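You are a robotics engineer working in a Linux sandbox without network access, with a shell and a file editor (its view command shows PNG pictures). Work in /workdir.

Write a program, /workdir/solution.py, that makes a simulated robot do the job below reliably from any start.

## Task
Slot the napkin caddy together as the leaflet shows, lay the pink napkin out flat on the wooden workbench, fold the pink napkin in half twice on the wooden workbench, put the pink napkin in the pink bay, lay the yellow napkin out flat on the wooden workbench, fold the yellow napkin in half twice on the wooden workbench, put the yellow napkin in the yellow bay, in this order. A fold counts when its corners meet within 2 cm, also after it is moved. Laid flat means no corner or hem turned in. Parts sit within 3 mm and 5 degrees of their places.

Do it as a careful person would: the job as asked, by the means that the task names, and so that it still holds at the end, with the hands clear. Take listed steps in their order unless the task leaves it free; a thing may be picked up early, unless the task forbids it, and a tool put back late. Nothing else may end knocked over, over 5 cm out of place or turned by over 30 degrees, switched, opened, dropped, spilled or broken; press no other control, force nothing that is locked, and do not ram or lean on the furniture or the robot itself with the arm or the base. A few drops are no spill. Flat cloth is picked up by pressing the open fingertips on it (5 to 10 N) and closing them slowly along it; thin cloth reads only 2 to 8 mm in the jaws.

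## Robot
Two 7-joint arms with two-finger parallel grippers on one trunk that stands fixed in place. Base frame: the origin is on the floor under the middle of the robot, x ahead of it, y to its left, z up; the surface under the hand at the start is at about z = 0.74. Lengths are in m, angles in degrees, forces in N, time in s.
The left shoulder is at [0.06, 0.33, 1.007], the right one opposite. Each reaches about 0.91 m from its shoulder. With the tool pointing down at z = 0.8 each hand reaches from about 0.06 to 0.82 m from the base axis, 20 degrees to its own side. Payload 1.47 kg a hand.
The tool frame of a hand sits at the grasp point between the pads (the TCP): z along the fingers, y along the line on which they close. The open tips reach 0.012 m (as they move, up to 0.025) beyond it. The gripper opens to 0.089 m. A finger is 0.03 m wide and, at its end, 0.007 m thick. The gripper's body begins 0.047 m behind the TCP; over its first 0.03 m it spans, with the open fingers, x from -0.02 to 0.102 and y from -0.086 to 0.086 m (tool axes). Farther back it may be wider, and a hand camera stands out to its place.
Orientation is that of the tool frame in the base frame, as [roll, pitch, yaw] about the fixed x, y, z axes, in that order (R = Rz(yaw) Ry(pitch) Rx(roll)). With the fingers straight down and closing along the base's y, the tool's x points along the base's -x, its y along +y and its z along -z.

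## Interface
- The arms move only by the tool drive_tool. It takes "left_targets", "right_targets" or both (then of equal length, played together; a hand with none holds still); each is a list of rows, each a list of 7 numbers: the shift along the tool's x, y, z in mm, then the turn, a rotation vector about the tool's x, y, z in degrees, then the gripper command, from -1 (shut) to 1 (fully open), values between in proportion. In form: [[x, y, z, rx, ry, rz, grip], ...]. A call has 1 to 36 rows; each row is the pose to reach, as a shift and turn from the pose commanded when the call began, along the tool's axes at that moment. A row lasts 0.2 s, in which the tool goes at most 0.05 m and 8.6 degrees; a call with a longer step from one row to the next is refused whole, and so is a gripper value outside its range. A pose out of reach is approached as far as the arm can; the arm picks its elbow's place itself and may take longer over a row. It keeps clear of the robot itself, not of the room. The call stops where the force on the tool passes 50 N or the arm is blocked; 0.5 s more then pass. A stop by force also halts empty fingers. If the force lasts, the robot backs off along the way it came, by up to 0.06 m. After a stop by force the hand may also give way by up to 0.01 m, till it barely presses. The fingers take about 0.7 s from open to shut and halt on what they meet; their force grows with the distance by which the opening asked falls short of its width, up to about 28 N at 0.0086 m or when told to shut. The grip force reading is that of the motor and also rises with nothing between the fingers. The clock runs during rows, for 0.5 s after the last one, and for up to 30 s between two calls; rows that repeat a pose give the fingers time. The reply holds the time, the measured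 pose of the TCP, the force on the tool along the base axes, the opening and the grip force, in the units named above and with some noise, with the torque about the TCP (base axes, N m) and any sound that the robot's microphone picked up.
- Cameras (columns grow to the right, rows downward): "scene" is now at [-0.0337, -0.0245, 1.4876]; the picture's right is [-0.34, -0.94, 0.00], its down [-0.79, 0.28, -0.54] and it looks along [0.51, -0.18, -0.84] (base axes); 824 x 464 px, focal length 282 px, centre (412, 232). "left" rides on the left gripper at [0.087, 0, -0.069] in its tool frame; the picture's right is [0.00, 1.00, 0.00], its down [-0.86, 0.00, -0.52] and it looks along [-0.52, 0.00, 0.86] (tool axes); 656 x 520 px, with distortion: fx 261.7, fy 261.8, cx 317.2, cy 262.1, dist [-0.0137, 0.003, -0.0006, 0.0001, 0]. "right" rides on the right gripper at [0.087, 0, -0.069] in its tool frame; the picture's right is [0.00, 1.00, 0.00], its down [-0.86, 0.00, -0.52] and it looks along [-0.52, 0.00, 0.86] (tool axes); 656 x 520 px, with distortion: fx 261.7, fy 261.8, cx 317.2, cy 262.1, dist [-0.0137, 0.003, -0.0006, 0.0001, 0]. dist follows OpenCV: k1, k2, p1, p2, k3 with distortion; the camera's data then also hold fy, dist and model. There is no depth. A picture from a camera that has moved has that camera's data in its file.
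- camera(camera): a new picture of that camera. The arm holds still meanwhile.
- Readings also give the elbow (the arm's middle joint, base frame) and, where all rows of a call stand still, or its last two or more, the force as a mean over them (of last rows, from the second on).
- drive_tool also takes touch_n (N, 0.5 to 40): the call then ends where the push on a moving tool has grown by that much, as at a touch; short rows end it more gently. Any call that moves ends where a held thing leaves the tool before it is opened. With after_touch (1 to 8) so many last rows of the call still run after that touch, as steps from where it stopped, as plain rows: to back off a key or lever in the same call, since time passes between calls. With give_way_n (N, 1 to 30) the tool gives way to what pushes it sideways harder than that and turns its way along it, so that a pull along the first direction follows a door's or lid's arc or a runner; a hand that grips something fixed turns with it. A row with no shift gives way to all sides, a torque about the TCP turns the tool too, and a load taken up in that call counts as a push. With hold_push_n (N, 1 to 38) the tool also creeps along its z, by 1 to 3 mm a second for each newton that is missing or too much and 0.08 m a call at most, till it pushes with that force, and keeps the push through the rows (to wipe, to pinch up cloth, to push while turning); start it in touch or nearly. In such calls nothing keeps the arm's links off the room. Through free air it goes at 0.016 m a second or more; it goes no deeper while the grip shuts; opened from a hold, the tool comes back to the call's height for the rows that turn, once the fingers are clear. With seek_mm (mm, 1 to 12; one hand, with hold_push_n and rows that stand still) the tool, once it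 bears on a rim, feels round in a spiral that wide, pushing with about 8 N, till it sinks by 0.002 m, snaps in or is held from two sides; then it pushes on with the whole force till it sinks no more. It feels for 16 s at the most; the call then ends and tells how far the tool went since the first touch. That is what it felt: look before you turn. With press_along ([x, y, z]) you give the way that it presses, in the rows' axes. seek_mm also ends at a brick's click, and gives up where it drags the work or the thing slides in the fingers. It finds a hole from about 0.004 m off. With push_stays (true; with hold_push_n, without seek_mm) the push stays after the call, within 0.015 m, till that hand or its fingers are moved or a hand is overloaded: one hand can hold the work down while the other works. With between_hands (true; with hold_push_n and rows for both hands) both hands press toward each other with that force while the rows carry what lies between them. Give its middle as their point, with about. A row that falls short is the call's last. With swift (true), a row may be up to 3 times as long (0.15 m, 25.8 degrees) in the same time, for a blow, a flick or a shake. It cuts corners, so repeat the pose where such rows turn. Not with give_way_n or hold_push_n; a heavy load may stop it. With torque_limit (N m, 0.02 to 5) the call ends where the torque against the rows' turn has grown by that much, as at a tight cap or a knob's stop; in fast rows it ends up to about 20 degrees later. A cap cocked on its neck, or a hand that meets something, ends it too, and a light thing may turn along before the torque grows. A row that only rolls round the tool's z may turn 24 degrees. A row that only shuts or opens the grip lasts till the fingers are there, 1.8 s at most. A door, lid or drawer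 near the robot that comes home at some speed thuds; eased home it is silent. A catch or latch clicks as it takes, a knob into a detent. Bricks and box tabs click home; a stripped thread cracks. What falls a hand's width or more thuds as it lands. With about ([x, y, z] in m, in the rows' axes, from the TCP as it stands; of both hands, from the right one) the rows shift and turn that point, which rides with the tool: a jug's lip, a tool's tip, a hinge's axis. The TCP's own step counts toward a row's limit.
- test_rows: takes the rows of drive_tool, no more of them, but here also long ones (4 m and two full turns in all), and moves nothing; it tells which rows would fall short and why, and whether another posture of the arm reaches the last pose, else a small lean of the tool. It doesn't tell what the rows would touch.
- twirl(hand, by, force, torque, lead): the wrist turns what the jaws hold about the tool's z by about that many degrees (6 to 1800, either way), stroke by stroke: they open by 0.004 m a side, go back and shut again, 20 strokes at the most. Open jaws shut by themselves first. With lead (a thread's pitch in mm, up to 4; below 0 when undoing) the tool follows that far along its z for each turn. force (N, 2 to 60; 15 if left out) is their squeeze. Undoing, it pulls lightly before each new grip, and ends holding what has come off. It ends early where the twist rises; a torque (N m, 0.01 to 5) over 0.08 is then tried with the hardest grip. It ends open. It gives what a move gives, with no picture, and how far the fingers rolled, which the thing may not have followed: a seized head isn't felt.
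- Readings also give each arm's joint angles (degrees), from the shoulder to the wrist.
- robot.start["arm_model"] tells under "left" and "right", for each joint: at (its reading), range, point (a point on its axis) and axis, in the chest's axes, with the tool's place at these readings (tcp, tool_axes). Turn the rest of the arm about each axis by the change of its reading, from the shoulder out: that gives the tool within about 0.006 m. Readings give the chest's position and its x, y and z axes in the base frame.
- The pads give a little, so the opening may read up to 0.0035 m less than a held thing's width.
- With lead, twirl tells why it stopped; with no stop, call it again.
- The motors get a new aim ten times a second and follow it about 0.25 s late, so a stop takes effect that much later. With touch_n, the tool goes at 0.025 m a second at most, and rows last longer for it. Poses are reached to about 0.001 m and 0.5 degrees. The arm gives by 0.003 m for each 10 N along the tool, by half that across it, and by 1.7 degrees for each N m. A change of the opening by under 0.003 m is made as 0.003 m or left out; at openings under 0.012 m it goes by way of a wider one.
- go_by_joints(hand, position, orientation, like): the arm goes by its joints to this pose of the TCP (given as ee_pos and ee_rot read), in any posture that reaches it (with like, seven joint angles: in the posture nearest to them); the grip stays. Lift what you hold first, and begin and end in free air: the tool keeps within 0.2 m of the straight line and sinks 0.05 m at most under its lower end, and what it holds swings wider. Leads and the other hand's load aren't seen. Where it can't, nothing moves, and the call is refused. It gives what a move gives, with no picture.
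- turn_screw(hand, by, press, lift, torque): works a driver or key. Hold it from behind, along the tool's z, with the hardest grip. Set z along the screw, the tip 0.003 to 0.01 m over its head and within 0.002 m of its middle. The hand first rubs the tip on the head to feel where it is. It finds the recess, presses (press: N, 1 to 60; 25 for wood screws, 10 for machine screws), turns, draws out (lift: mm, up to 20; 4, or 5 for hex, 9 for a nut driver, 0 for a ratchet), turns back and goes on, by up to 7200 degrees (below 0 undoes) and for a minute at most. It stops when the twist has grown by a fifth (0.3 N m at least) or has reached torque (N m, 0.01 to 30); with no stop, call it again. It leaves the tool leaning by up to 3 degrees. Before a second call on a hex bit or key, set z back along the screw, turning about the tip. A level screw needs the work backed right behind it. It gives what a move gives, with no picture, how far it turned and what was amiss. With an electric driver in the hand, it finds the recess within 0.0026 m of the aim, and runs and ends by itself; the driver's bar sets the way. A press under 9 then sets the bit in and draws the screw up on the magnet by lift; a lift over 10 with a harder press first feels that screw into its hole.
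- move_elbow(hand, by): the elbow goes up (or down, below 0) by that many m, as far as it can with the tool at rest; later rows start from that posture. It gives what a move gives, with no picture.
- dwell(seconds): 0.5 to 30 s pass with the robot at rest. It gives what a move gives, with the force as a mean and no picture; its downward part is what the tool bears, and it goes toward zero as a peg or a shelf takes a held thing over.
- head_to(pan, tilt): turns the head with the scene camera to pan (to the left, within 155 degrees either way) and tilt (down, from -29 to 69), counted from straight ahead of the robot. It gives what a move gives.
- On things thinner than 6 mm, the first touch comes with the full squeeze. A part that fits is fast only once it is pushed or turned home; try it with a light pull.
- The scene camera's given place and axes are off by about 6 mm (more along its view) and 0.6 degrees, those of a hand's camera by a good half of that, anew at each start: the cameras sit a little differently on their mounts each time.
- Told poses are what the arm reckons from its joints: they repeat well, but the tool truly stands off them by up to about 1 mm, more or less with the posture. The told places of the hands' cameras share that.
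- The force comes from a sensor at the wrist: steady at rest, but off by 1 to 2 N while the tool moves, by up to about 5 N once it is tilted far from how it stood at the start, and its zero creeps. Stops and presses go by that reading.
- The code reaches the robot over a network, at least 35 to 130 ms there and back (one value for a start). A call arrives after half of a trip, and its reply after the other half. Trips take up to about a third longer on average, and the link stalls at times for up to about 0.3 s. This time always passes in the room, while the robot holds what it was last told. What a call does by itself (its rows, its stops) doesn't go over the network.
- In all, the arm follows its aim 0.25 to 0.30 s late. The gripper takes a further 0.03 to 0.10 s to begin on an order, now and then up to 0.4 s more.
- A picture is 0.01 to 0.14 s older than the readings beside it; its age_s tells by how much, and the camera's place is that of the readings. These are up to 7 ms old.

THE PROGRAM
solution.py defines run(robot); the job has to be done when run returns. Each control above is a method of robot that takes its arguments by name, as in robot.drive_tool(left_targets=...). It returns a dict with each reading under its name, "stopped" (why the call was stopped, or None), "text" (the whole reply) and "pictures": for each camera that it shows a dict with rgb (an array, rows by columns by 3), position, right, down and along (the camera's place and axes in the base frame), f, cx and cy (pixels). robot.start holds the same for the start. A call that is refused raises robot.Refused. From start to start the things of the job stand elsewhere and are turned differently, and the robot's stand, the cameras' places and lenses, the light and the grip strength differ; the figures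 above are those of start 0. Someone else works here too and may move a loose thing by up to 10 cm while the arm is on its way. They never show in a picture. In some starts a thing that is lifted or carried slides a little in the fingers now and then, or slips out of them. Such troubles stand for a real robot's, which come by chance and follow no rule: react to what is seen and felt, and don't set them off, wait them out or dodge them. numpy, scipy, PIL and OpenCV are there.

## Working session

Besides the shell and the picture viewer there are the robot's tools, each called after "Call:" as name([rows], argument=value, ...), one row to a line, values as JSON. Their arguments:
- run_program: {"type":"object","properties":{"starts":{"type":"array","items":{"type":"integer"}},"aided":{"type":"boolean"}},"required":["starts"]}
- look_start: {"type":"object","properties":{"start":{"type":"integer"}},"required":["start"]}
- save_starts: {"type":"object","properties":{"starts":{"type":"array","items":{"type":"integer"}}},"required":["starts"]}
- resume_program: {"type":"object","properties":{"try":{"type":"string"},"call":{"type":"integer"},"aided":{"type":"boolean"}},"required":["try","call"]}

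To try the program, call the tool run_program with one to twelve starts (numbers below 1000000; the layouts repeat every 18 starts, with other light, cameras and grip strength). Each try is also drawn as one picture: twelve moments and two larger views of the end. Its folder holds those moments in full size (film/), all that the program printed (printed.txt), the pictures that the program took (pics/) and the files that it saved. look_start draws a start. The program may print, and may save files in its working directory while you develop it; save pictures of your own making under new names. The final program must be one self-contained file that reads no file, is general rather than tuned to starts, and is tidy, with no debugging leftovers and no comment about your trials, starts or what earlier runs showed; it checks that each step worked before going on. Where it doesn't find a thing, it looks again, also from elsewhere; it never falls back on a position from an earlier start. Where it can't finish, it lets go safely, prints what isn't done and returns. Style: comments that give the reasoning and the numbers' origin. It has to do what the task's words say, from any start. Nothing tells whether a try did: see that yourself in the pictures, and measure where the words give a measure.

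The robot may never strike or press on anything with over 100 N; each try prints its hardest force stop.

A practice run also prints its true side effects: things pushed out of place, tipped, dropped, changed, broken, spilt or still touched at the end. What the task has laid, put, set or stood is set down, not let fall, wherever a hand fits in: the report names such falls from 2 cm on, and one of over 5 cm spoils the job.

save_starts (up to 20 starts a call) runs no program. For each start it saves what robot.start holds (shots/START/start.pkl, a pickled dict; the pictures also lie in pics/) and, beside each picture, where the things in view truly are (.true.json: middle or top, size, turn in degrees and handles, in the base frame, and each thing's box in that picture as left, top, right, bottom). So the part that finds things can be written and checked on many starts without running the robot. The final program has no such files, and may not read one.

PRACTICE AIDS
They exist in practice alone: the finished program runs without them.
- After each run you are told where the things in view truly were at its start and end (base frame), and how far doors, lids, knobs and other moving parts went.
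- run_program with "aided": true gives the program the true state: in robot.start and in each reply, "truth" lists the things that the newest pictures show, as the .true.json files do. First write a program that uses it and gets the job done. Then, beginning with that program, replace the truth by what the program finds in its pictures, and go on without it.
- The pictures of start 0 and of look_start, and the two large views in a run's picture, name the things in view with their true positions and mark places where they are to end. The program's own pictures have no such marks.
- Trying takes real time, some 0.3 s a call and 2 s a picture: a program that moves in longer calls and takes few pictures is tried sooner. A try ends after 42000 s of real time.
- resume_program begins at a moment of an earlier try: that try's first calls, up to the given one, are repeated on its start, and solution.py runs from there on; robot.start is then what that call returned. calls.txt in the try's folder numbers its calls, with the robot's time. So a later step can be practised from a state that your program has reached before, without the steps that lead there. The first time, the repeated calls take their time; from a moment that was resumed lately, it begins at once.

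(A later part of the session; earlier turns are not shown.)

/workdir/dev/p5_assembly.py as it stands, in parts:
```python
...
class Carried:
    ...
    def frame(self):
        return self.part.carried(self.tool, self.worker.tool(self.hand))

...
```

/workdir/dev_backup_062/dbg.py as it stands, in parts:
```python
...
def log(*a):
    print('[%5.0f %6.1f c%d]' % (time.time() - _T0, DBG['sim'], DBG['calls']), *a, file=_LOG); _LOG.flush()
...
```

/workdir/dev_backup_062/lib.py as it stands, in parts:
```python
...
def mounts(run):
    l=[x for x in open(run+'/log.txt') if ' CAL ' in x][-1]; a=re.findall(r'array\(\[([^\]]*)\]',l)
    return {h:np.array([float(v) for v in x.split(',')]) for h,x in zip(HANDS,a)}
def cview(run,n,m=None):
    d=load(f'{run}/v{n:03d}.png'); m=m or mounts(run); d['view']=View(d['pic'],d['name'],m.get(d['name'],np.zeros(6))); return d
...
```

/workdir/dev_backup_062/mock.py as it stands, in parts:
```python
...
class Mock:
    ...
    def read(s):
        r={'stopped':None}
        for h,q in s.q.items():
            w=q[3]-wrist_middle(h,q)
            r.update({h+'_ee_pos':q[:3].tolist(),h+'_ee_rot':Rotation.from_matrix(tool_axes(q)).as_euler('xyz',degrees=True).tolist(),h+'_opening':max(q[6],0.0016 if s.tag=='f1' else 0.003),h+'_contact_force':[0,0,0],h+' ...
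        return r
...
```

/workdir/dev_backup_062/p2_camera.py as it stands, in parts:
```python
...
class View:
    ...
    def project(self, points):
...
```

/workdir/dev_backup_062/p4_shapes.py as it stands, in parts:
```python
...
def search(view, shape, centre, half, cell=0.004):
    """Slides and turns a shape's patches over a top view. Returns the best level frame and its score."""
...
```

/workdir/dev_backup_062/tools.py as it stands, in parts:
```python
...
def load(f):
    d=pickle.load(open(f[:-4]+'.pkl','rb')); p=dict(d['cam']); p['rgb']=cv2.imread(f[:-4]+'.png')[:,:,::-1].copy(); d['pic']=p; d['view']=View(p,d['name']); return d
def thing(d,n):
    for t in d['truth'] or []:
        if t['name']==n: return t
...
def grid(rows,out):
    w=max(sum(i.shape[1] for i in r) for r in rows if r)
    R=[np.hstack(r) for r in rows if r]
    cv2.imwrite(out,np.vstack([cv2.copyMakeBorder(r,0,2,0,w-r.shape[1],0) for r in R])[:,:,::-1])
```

```bash
cd /workdir; python3 dev/k1.py 'runs/058*'; python3 dev/k1.py 'runs/056*'; cat dev/k1.py; cat dev/zoomc.py; cat dev/lib.py
```

```text
058 156 F1 BD[-1, -4, 1] AC[-2, -1, 5] |FO z3 -1,-3,3 6,3,2 8,8,12 17/14 |IN z11 6,-4,-2 1,3,-3 7,4,-3 9/9
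058 156
058 156 F1 BD[-1,-4,0] AC[-2,-2,0] |FO z0 -1,-4,0 2,-1,6 2,-2,7 8/4 |IN z20 -10,16,-8 -9,15,-12 -13,11,-12 21/19
058 157 F1 BD[1, -4, 1] AC[1, 1, 1] |FO z0 1,-4,1 10,-8,4 8,-6,5 13/13 |IN z20 2,-5,-7 -7,-10,-12 6,-1,-11 17/16
058 157 F1 BD[-2,-2,2] AC[-6,1,0] |FO z0 0,0,2 4,-2,8 13,1,15 20/13 |IN z19 0,3,-5 3,5,-11 6,3,-11 13/7
058 158 F1 BD[0, -5, 2] AC[-2, -1, 0] |FO z5 0,-5,2 4,-1,5 4,-1,6 7/6 |IN z16 2,-7,-6 -3,-3,-8 6,1,-8 10/10
058 158 F1 BD[1,3,-1] AC[-6,3,3] |FO z5 1,5,-1 3,6,1 10,12,7 17/16 |IN z11 -1,0,-1 -1,1,-3 3,-8,-3 10/10
058 159 F1 BD[-5, -3, 2] AC[-2, -2, 0] |FO z3 -5,-1,2 5,-3,1 5,-3,2 10/10 |IN z12 3,-2,-1 -5,-5,-4 6,0,-4 12/12
058 159 F1 BD[-1,1,1] AC[-12,-8,9] |FO z3 -2,1,1 7,5,12 20,2,12 25/22 |IN z17 -1,0,-1 -2,-5,-9 7,-3,-9 12/9
058 160
058 160 F1 BD[0, -2, 2] AC[-2, -4, -1] |FO z2 0,-3,3 3,4,2 5,4,3 9/9 |IN z12 5,-3,-3 3,3,-2 7,3,-3 8/8
058 160 F1 BD[3,-1,2] AC[1,-4,1] |FO z6 2,-1,0 4,9,5 5,7,10 13/10 |IN z14 1,0,-1 2,-5,-5 -2,-5,-6 8/6
058 162 F1 BD[2, -5, 8] AC[-3, -3, 0] |FO z0 2,-4,5 6,0,5 7,-2,5 9/7 |IN z16 -3,-6,-4 -9,-4,-4 -9,-5,-5 11/10
058 162 F1 BD[-24, 15, 5] AC[-20, 6, 12]
058 162
058 162 F1 BD[1,-3,0] AC[-4,0,1] |FO z0 1,-4,0 2,-2,4 5,2,7 10/7 |IN z16 2,0,-1 1,0,-8 0,-5,-8 9/5
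058 165 F1 BD[-1, 4, 7] AC[-1, -3, 2]
058 165 F1 BD[3, 5, 0] AC[1, 2, 5] |FO z4 2,5,0 4,5,3 2,15,12 19/15 |IN z14 -1,3,-1 6,4,-4 6,10,-7 14/12
058 165 F1 BD[-1,0,3] AC[-1,0,1] |FO z1 -1,1,3 6,-1,7 10,4,17 20/11 |IN z16 -2,2,-3 4,3,-8 6,2,-8 10/8
058 167 F1 BD[-2, -2, 1] AC[-2, 0, 0] |FO z3 -2,-2,1 5,4,8 5,6,9 13/11
058 167 F1 BD[-2, -5, 4] AC[-6, -2, -1] |FO z0 -2,-4,4 1,-2,6 6,0,6 9/9 |IN z27 17,-4,-14 14,-2,-19 15,1,-19 24/17
058 167 F1 BD[0,-2,1] AC[-1,-1,2] |FO z2 0,-2,1 6,1,2 8,1,7 11/9 |IN z14 0,2,-2 7,2,-2 2,1,-6 8/7
056 132 F1 BD[-2, 3, 13] AC[-1, 2, 0] |FO z0 -2,2,7 9,-5,6 10,0,10 14/13 |IN z10 4,-1,-2 -7,-7,-1 -4,-1,-2 13/13
056 132 F1 BD[0,-2,1] AC[-5,0,1] |FO z0 0,-1,1 10,-7,2 14,-6,3 16/15 |IN z10 -1,2,-1 7,6,-2 6,4,-2 9/9
056 133 F1 BD[7, 0, 4] AC[-1, -2, 0] |FO z0 7,0,3 10,2,8 17,5,19 26/18 |IN z15 -7,-1,-5 -9,-2,-7 1,2,-7 12/11
056 133 F1 BD[3,1,4] AC[0,-3,1] |FO z0 3,0,4 11,0,6 11,0,11 16/11 |IN z22 -2,1,-11 7,3,-12 1,0,-14 14/9
056 134 F1 BD[-1, 2, 0] AC[-3, 4, 2] |FO z0 -2,1,0 7,-4,6 14,4,4 17/16 |IN z22 3,-3,-3 -4,-8,-14 1,0,-14 17/9
056 134 F1 BD[-4,-6,0] AC[0,-3,1] |FO z0 -5,-6,0 3,-12,3 2,-13,4 14/13 |IN z16 -6,8,-5 2,12,-8 -1,12,-8 15/12
056 135 F1 BD[16, 5, 15] AC[-21, -7, 0]
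056 135 F1 BD[14,3,8] AC[-14,-7,1]
056 136 F1 BD[24, 21, 21] AC[-5, -1, -1] |FO z1 28,21,0 19,-2,11 11,1,14 35/35 |IN z16 -25,24,-7 -1,-2,-8 8,1,-8 40/40
056 136
056 136 F1 BD[5,-7,6] AC[-6,-3,6] |FO z3 5,-7,3 11,-7,2 14,-5,8 17/15 |IN z15 4,7,-7 6,8,-7 8,8,-7 13/11
056 138
056 138 F1 BD[-6, 5, 0] AC[-1, 5, 3] |FO z0 -5,6,0 9,-1,3 11,7,6 17/16 |IN z14 4,4,1 -6,-1,-5 4,8,-6 13/13
056 138 F1 BD[3, -10, 0] AC[-14, -1, 0]
056 138 F1 BD[13,1,4] AC[-15,-8,-1]
056 139 F1 BD[1, -1, 1] AC[-1, -6, 6] |FO z0 1,-1,2 12,-6,4 12,-5,10 16/13 |IN z16 2,0,-4 -5,-2,-7 1,0,-8 9/7
056 139 F1 BD[11,4,4] AC[-8,-4,-4] |FO z4 12,5,4 11,-8,5 19,-9,1 21/21 |IN z13 10,-7,-4 6,9,-4 9,10,-5 17/17
056 140 F1 BD[-8, 1, 3] AC[4, 1, 6] |FO z0 -7,1,4 7,-2,6 7,-1,15 18/14 |IN z14 8,-1,1 5,-2,-5 8,1,-6 10/8
056 140 F1 BD[-2,2,0] AC[-3,-4,3] |FO z4 -2,0,0 12,-4,2 15,-4,5 18/17 |IN z10 -3,-1,-1 6,3,-2 3,0,-2 10/10
056 142 F1 BD[-15, 12, 13] AC[0, 8, 1]
056 142
056 143
056 143 F1 BD[-2,-2,5] AC[-3,-7,0] |FO z0 -2,-2,5 4,0,10 7,-5,8 12/9 |IN z19 3,-3,-6 2,0,-9 7,-2,-11 13/7
import re,glob,sys,ast
import numpy as np
for f in sorted(sum((glob.glob(a+'/log.txt') for a in sys.argv[1:]),[])):
    order=None; out=''
    for l in open(f):
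        m=re.search(r'STATE (FLAT|FOLD1|FOLD2|LOW2|INBAY) .*(\[\[.*\]\])',l)
        if not m: continue
        c=np.array(ast.literal_eval(m[2]))
        if m[1]=='FLAT':
            far=np.argsort(-c[:,0]); o=sorted(far[:2],key=lambda i:-c[i,1])+sorted(far[2:],key=lambda i:-c[i,1]); order=[o[3],o[1],o[0],o[2]]
            if out: print(out)
            out=f[5:8]+' '+f[14:17]
            continue
        c=c[order]*1000; d=(c-c[0]).round().astype(int)
        sp=max(np.linalg.norm(a-b) for a in c for b in c); s2=max(np.linalg.norm((a-b)[:2]) for a in c for b in c)
        if m[1]=='FOLD1': out+=' F1 BD%s AC%s'%(d[1].tolist(),(d[2]-d[3]).tolist())
        elif m[1]!='LOW2': out+=' |%s z%d %s %.0f/%.0f'%(m[1][0:2],c[0,2]-741,' '.join(','.join(map(str,x)) for x in d[1:]),sp,s2)
    if out: print(out.replace(', ',','))
exec(open('/workdir/dev/lib.py').read())
# zoomc.py px half run:colour:n,... : raw-picture zoom round the true corners (mean), labelled
px=int(sys.argv[1]); half=float(sys.argv[2]); ims=[]
for a in sys.argv[3:]:
    r,col,ns=a.split(':'); r='/workdir/runs/'+r.replace('_','_start'); m=mounts(r) if ' CAL ' in open(r+'/log.txt').read() else {'x':0}
    for n in ns.split(','):
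        d=cview(r,int(n),m); T=thing(d,{'p':'pink','y':'yellow'}[col]+' napkin'); v=d['view']
        if T is None: ims.append(cv2.resize(v.rgb[20:480,88:548],(px,px))); continue
        c=np.array(T['own_corners']); mid=np.median(c,0); u=v.project(mid); h=half*262/np.linalg.norm(mid-v.frame.origin); k=px/2/h
        im=cv2.warpAffine(v.rgb,np.array([[k,0,px/2-k*u[0]],[0,k,px/2-k*u[1]]]),(px,px),flags=cv2.INTER_CUBIC)
        for i,p in enumerate(c):
            q=tuple(int(x) for x in (v.project(p)-u)*k+px/2); cv2.circle(im,q,2,(0,0,255),-1); cv2.putText(im,'%d:%d'%(i,round((p[2]-c[:,2].min())*1000)),(q[0]+3,q[1]-3),0,0.4,(0,0,255),1)
        cv2.putText(im,'%s v%s'%(a.split(':')[0][-3:],n),(2,px-4),0,0.45,(0,255,0),1); ims.append(im)
n=1800//px; grid([ims[i:i+n] for i in range(0,len(ims),n)],'/workdir/dev/v.png')
__name__='x'; exec(open('/workdir/dev/t1.py').read()); log=lambda *a:None; state=peek=log
import os
for p in ('p5_assembly','p6_outline','p7_flatten','p8_fold'):
    if os.path.exists(f'/workdir/dev/{p}.py'): exec(open(f'/workdir/dev/{p}.py').read())
class W: pass
def mounts(run):
    l=[x for x in open(run+'/log.txt') if ' CAL ' in x][-1]; a=re.findall(r'array\(\[([^\]]*)\]',l)
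    return {h:np.array([float(v) for v in x.split(',')]) for h,x in zip(HANDS,a)}
def cview(run,n,m=None):
    d=load(f'{run}/v{n:03d}.png'); m=m or mounts(run); d['view']=View(d['pic'],d['name'],m.get(d['name'],np.zeros(6))); return d
LEFT=[.308,.408,.558,.558,.408,.408,.408,.458,.458,.458,.458,.408,.258,.508,.458,.408,.458,.458]
X0=[.25,.25,.25,.3,.25,.25,.25,.25,.2,.2,.2,.2,.2,.25,.3,.25,.2,.2]
```

```bash
cd /workdir; cat dev/exp58.py; cat > dev/k2.py <<'EOF'
import re,glob,sys,ast,pickle
import numpy as np
rows=[]
for f in sorted(sum((glob.glob('/workdir/runs/'+a+'*/log.txt') for a in ('051','052','053','054','055','056','057','058')),[])):
    order=None; v=None; col='pink'
    for l in open(f):
        m=re.search(r'pic v(\d+)',l)
        if m: v=int(m[1])
        m=re.search(r'STATE (FLAT|FOLD1|FOLD2|LOW2|INBAY) .*(\[\[.*\]\])(.*)',l)
        if not m: continue
        c=np.array(ast.literal_eval(m[2]))*1000
        if m[1] in ('FOLD2','LOW2','INBAY') and 'STALE' not in m[3]:
            sp=max(np.linalg.norm(a-b) for a in c for b in c); s2=max(np.linalg.norm((a-b)[:2]) for a in c for b in c)
            d=pickle.load(open(f.replace('log.txt','v%03d.pkl'%v),'rb'))
            col=[t['name'].split()[0] for t in d['truth'] or [] if 'napkin' in t['name'] and 'own_corners' in t and np.allclose(np.array(t['own_corners'])*1000,c,atol=3)]
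            if col: rows.append((f[:-8],m[1],v,col[0],sp,s2))
pickle.dump(rows,open('/workdir/dev/k2.pkl','wb'))
for k in ('FOLD2','LOW2','INBAY'):
    r=[x for x in rows if x[1]==k]; print(k,len(r),' '.join('%s:%s:%d=%.0f/%.0f'%(x[0].split('/')[-1].replace('_start','_'),x[3][0],x[2],x[4],x[5]) for x in sorted(r,key=lambda x:-x[4])))
EOF
python3 dev/k2.py
```

```text
DBG['limit']=3000
_lip=lip_heights
def lip_heights(worker,colour,space,outline):
    c=np.array(TR(colour+' napkin')['own_corners']); n=DBG['n']
    far=np.argsort(-c[:,0]); o=sorted(far[:2],key=lambda i:-c[i,1])+sorted(far[2:],key=lambda i:-c[i,1])
    true=c[o,2].reshape(2,2)-0.741
    try: m=_lip(worker,colour,space,outline)
    except (Failed, worker.robot.Refused): raise
    except Exception as e: m=np.zeros((2,2)); log('NOTE lipcrash',repr(e))
    log('LIPS',colour,n,(1000*true).round().astype(int).ravel().tolist(),(1000*m).round().astype(int).ravel().tolist())
    return true
_put=put_in_bay
def put_in_bay(worker,colour,space,square):
    worker.look('left',square.middle+0.022*(square.ahead+square.left),0.13,square.yaw+135); state(colour,'LOW2')
    return _put(worker,colour,space,square)
FOLD2 95 051_90:p:62=39/34 056_136:p:48=35/35 054_121:y:73=33/29 052_112:p:61=32/23 052_113:y:67=31/25 052_118:p:46=28/28 057_146:p:25=27/27 056_133:p:52=26/18 054_128:p:74=25/25 058_159:y:89=25/22 054_124:p:79=25/19 057_151:p:30=24/13 054_120:p:75=24/22 052_111:y:67=23/15 052_119:y:74=22/18 056_139:y:82=21/21 054_131:y:97=21/20 057_152:p:37=21/20 052_112:y:78=20/17 058_165:y:110=20/11 058_157:y:89=20/13 057_150:p:32=20/15 058_165:p:83=19/15 052_119:p:59=19/19 054_122:p:66=18/18 052_114:y:81=18/18 056_140:y:72=18/17 057_145:p:33=18/10 051_106:p:54=18/16 056_140:p:50=18/14 057_155:p:27=17/16 056_138:p:71=17/16 058_158:y:92=17/16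 051_91:y:91=17/8 057_154:p:46=17/14 056_136:y:92=17/15 058_156:p:54=17/14 052_115:y:63=17/15 056_134:p:66=17/16 056_139:p:47=16/13 051_101:p:69=16/6 057_149:p:39=16/15 051_93:y:87=16/7 056_133:y:78=16/11 056_132:y:70=16/15 057_151:p:51=15/14 054_129:p:68=15/14 057_147:p:70=15/13 054_130:p:76=15/11 054_121:p:53=15/10 051_95:p:59=14/5 052_110:y:76=14/8 057_153:p:55=14/13 051_98:y:63=14/10 056_132:p:48=14/13 052_117:p:48=14/7 057_152:p:54=14/13 056_134:y:89=14/13 051_90:y:77=13/13 058_157:p:56=13/13 058_167:p:63=13/11 058_160:y:112=13/10 052_109:p:51=13/4 052_115:p:48=13/5 052_118:y:62=13/12 054_131:p:80=13/6 057_153:p:28=13/11 057_151:p:43=12/11 051_95:y:74=12/11 056_143:p:60=12/9 057_147:p:37=11/9 057_154:p:27=11/11 054_123:p:85=11/9 052_117:y:63=11/8 058_167:y:127=11/9 057_153:p:43=10/8 052_114:p:52=10/10 058_159:p:49=10/10 057_154:p:55=10/8 052_113:p:52=10/8 058_162:y:142=10/7 052_111:p:49=10/6 052_109:y:68=10/7 051_101:y:85=10/4 051_106:y:70=9/9 058_167:p:85=9/9 058_162:p:58=9/7 058_160:p:76=9/9 051_91:p:56=8/7 051_98:p:47=8/6 057_146:p:35=8/7 058_156:y:114=8/4 058_158:p:65=7/6 051_93:p:52=7/6 052_110:p:54=6/5
LOW2 17 058_159:y:90=25/22 058_165:y:111=20/11 058_157:y:90=20/13 058_165:p:84=19/15 058_158:y:93=17/16 058_156:p:55=17/14 058_157:p:57=13/13 058_167:p:64=13/11 058_160:y:113=13/10 058_167:y:128=11/9 058_159:p:50=10/10 058_162:y:143=10/7 058_167:p:86=9/9 058_162:p:59=9/7 058_160:p:77=9/9 058_156:y:115=8/4 058_158:p:66=7/6
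INBAY 76 054_121:y:79=213/212 054_121:y:80=213/212 051_90:p:67=132/132 056_136:p:60=40/40 051_93:y:92=38/34 052_113:y:73=38/36 054_120:p:80=32/29 052_111:y:72=29/24 052_118:p:51=28/28 054_122:p:71=27/26 052_115:y:68=24/23 058_167:p:101=24/17 052_109:p:58=24/21 052_112:p:68=24/24 052_112:y:83=23/22 054_128:p:79=23/22 051_101:p:75=22/15 051_91:y:96=22/15 058_156:y:127=21/19 052_118:y:67=21/20 054_130:p:81=20/12 051_106:p:59=20/20 051_101:y:90=19/17 052_119:y:79=19/16 051_95:p:64=18/9 054_131:y:103=18/17 051_93:p:57=18/14 052_114:y:86=18/17 052_114:p:57=18/13 054_129:p:73=17/17 051_98:p:52=17/17 054_121:p:59=17/11 058_157:p:69=17/16 056_139:y:94=17/17 052_110:y:81=17/14 056_134:p:78=17/9 052_113:p:57=17/16 051_91:p:61=16/15 051_90:y:82=16/16 052_117:p:53=16/13 052_110:p:59=16/12 051_95:y:79=16/15 052_115:p:53=15/14 052_119:p:64=15/15 052_109:y:73=15/13 052_111:p:55=15/12 056_134:y:101=15/12 056_133:y:90=14/9 052_117:y:68=14/12 058_165:p:96=14/12 056_138:p:83=13/13 056_136:y:104=13/11 056_143:p:72=13/7 058_157:y:102=13/7 056_132:p:60=13/13 054_131:p:85=12/11 058_159:p:63=12/12 058_159:y:103=12/9 051_98:y:69=12/9 056_133:p:64=12/11 058_162:p:71=11/10 058_165:y:123=10/8 056_140:p:62=10/8 058_158:p:78=10/10 051_106:y:75=10/10 056_140:y:84=10/10 058_158:y:105=10/10 054_124:p:84=10/9 056_132:y:82=9/9 058_162:y:155=9/5 056_139:p:59=9/7 058_156:p:67=9/9 058_160:p:89=8/8 058_160:y:125=8/6 058_167:y:140=8/7 054_123:p:90=5/3
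```

```bash
cd /workdir; cat dev/p2_camera.py | sed -n 1,130p; cat > dev/k3.py <<'EOF'
exec(open('/workdir/dev/lib.py').read())
rows=pickle.load(open('/workdir/dev/k2.pkl','rb')); kind=sys.argv[1]; a,b=map(int,sys.argv[2].split('-')); px=int(sys.argv[3]); half=float(sys.argv[4])
r=sorted([x for x in rows if x[1]==kind and x[4]<100],key=lambda x:-x[4])[a:b]; ims=[]
for run,_,n,col,sp,s2 in r:
    m=mounts(run) if ' CAL ' in open(run+'/log.txt').read() else {'x':0}
    d=cview(run,n,m); v=d['view']; T=thing(d,col+' napkin'); c=np.array(T['own_corners']); mid=np.median(c,0); mid[:2]+=0.25*(np.array(T['centre'][:2])-mid[:2])
    u=v.project(mid); h=half*262/np.linalg.norm(mid-v.frame.origin); k=px/2/h
    im=cv2.warpAffine(v.rgb,np.array([[k,0,px/2-k*u[0]],[0,k,px/2-k*u[1]]]),(px,px),flags=cv2.INTER_CUBIC)
    for i,p in enumerate(c):
        q=tuple(int(x) for x in (v.project(p)-u)*k+px/2); cv2.circle(im,q,2,(0,0,255),-1); cv2.putText(im,'%d'%(round((p[2]-c[:,2].min())*1000)),(q[0]+3,q[1]-3),0,0.4,(0,0,255),1)
    cv2.putText(im,'%s %.0f/%.0f'%(run.split('/')[-1].replace('_start','_'),sp,s2),(2,px-4),0,0.45,(0,255,0),1); ims.append(im)
n=1800//px; grid([ims[i:i+n] for i in range(0,len(ims),n)],'/workdir/dev/v.png')
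EOF
python3 dev/k3.py INBAY 0-24 300 0.055
```

```text
class Frame:
    """A rigid placement: an origin and three axes (columns) in the base frame."""

    def __init__(self, origin, axes):
        self.origin, self.axes = np.array(origin, float), axes

    @classmethod
    def level(cls, xy, z, yaw):
        return cls([xy[0], xy[1], z], turn_z(yaw))

    @property
    def xy(self):
        return self.origin[:2]

    @property
    def yaw(self):
        return heading(self.axes[:, 0])

    def out(self, local):
        return self.origin + np.asarray(local, float) @ self.axes.T

    def into(self, points):
        return (np.asarray(points, float) - self.origin) @ self.axes

    def nudged(self, six):
        """Shifted (mm) and turned (degrees) along and about its own axes."""
        return Frame(self.out(np.asarray(six[:3]) / 1000), self.axes @ Rotation.from_rotvec(six[3:], degrees=True).as_matrix())

    def carried(self, before, after):
        """Where this frame gets to if it rides on something that goes from before to after."""
        return Frame(after.out(before.into(self.origin)), after.axes @ before.axes.T @ self.axes)


class View:
    """One picture with its camera: maps between base-frame points and pixels."""

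    def __init__(self, picture, camera="scene", mount=np.zeros(6)):
        self.rgb, self.camera = picture["rgb"], camera
        axes = np.column_stack([picture["right"], picture["down"], picture["along"]])
        self.told = Frame(picture["position"], Rotation.from_matrix(axes).as_matrix())
        self.frame = self.told.nudged(mount)
        self.lens = np.array([[picture["f"], 0, picture["cx"]], [0, picture.get("fy", picture["f"]), picture["cy"]], [0, 0, 1]])
        self.dist = np.array(picture.get("dist", np.zeros(5)), float)
        self.smooth = cv2.GaussianBlur(self.rgb.astype(np.float32), (0, 0), 0.7)
        self.wood = wood_hue(self.rgb)

    def project(self, points):
        local = self.frame.into(points)
        depth = np.maximum(local[..., 2], 1e-4)
        x, y = np.clip(local[..., 0] / depth, -2, 2), np.clip(local[..., 1] / depth, -2, 2)
        k1, k2, p1, p2, k3 = self.dist
        r2 = x * x + y * y
        radial = 1 + r2 * (k1 + r2 * (k2 + r2 * k3))
        u = x * radial + 2 * p1 * x * y + p2 * (r2 + 2 * x * x)
        v = y * radial + p1 * (r2 + 2 * y * y) + 2 * p2 * x * y
        return np.stack([u * self.lens[0, 0] + self.lens[0, 2], v * self.lens[1, 1] + self.lens[1, 2]], -1)

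    def sees(self, pixels):
        """True where a pixel is in the picture and clear of the hand's own wide-open fingers."""
        u, v = pixels[..., 0], pixels[..., 1]
        inside = (u > 1) & (v > 1) & (u < self.rgb.shape[1] - 2) & (v < self.rgb.shape[0] - 2)
        if self.camera == "scene":
            return inside
        # The open fingers rise from row 440 to row 295, 85 to 190 px either side of the middle.
        side = np.abs(u - self.lens[0, 2])
        return inside & (v < 440) & ((v < 290) | (side < 75) | (side > 150 + 1.1 * (v - 290)))

    def rays(self, pixels):
        flat = cv2.undistortPoints(np.asarray(pixels, float).reshape(-1, 1, 2), self.lens, self.dist).reshape(-1, 2)
        return np.column_stack([flat, np.ones(len(flat))]) @ self.frame.axes.T

    def on_plane(self, pixels, z):
        rays = self.rays(pixels)
        return self.frame.origin + rays * ((z - self.frame.origin[2]) / rays[:, 2])[:, None]


class TopView:
    """A picture redrawn as a map of a level plane: rows run along x, columns along y."""

    def __init__(self, view, centre, half, z, cell=0.001):
        self.view, self.cell, self.z = view, cell, z
        self.corner = np.asarray(centre[:2]) - half
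        count = (2 * np.broadcast_to(half, 2) / cell).astype(int)
        grid = self.place(np.moveaxis(np.indices(count), 0, -1))
        pixels = view.project(np.dstack([grid, np.full(count, z)])).astype(np.float32)
        self.rgb = cv2.remap(view.rgb, pixels[..., 0], pixels[..., 1], cv2.INTER_CUBIC)
        self.seen = view.sees(pixels)
        self.wood = view.wood
        self.grid = grid

    def place(self, cells):
        return self.corner + np.asarray(cells) * self.cell

    def sample(self, image, places):
        cells = (np.asarray(places) - self.corner) / self.cell
        return ndimage.map_coordinates(image.astype(np.float32), np.moveaxis(cells, -1, 0), order=1)


def hues(rgb, blur=0.8):
    """Log ratios red/green and green/blue: shade leaves them alone, a colour cast only shifts them."""
    logs = np.log(cv2.GaussianBlur(rgb.astype(np.float32), (0, 0), blur) + 4.0)
    return logs[..., 0] - logs[..., 1], logs[..., 1] - logs[..., 2]


def wood_hue(rgb):
    """The bench's two ratios and its brightness in this picture; it is the commonest tan thing in view."""
    red, green = hues(rgb)
    tan = (red > 0.05) & (red < 0.4) & (green > 0.18) & (green < 0.58) & (rgb.max(2) > 60)
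    if tan.sum() < 500:
        return 0.2, 0.37, 130.0
    return np.median(red[tan]), np.median(green[tan]), np.median(rgb[..., 1][tan])


def colour_masks(rgb, wood):
    """Sorts pixels by their ratios, counted from the bench's: pink is at (+0.4, -0.55), yellow at
    (0, +0.5), teal at (-1, -0.3), white and grey at (-0.18, -0.31). The cuts lie half way."""
    red, green = hues(rgb)
    red, green, light = red - wood[0], green - wood[1], rgb[..., 1] / wood[2]
    lit = rgb.max(2) > 30
    plain = lit & (np.abs(red + 0.18) < 0.13) & (np.abs(green + 0.33) < 0.17)
    return {"pink": lit & (red - green > 0.45) & (red > 0.08),
            "yellow": lit & (red - green < -0.25) & (red > -0.2) & (green > 0.22),
            "teal": lit & (red < -0.55) & (green < 0),
            "wood": lit & (np.abs(red) < 0.13) & (np.abs(green) < 0.17),
            "white": plain & (light > 0.95),
            "grey": plain & (light <= 0.95)}
```

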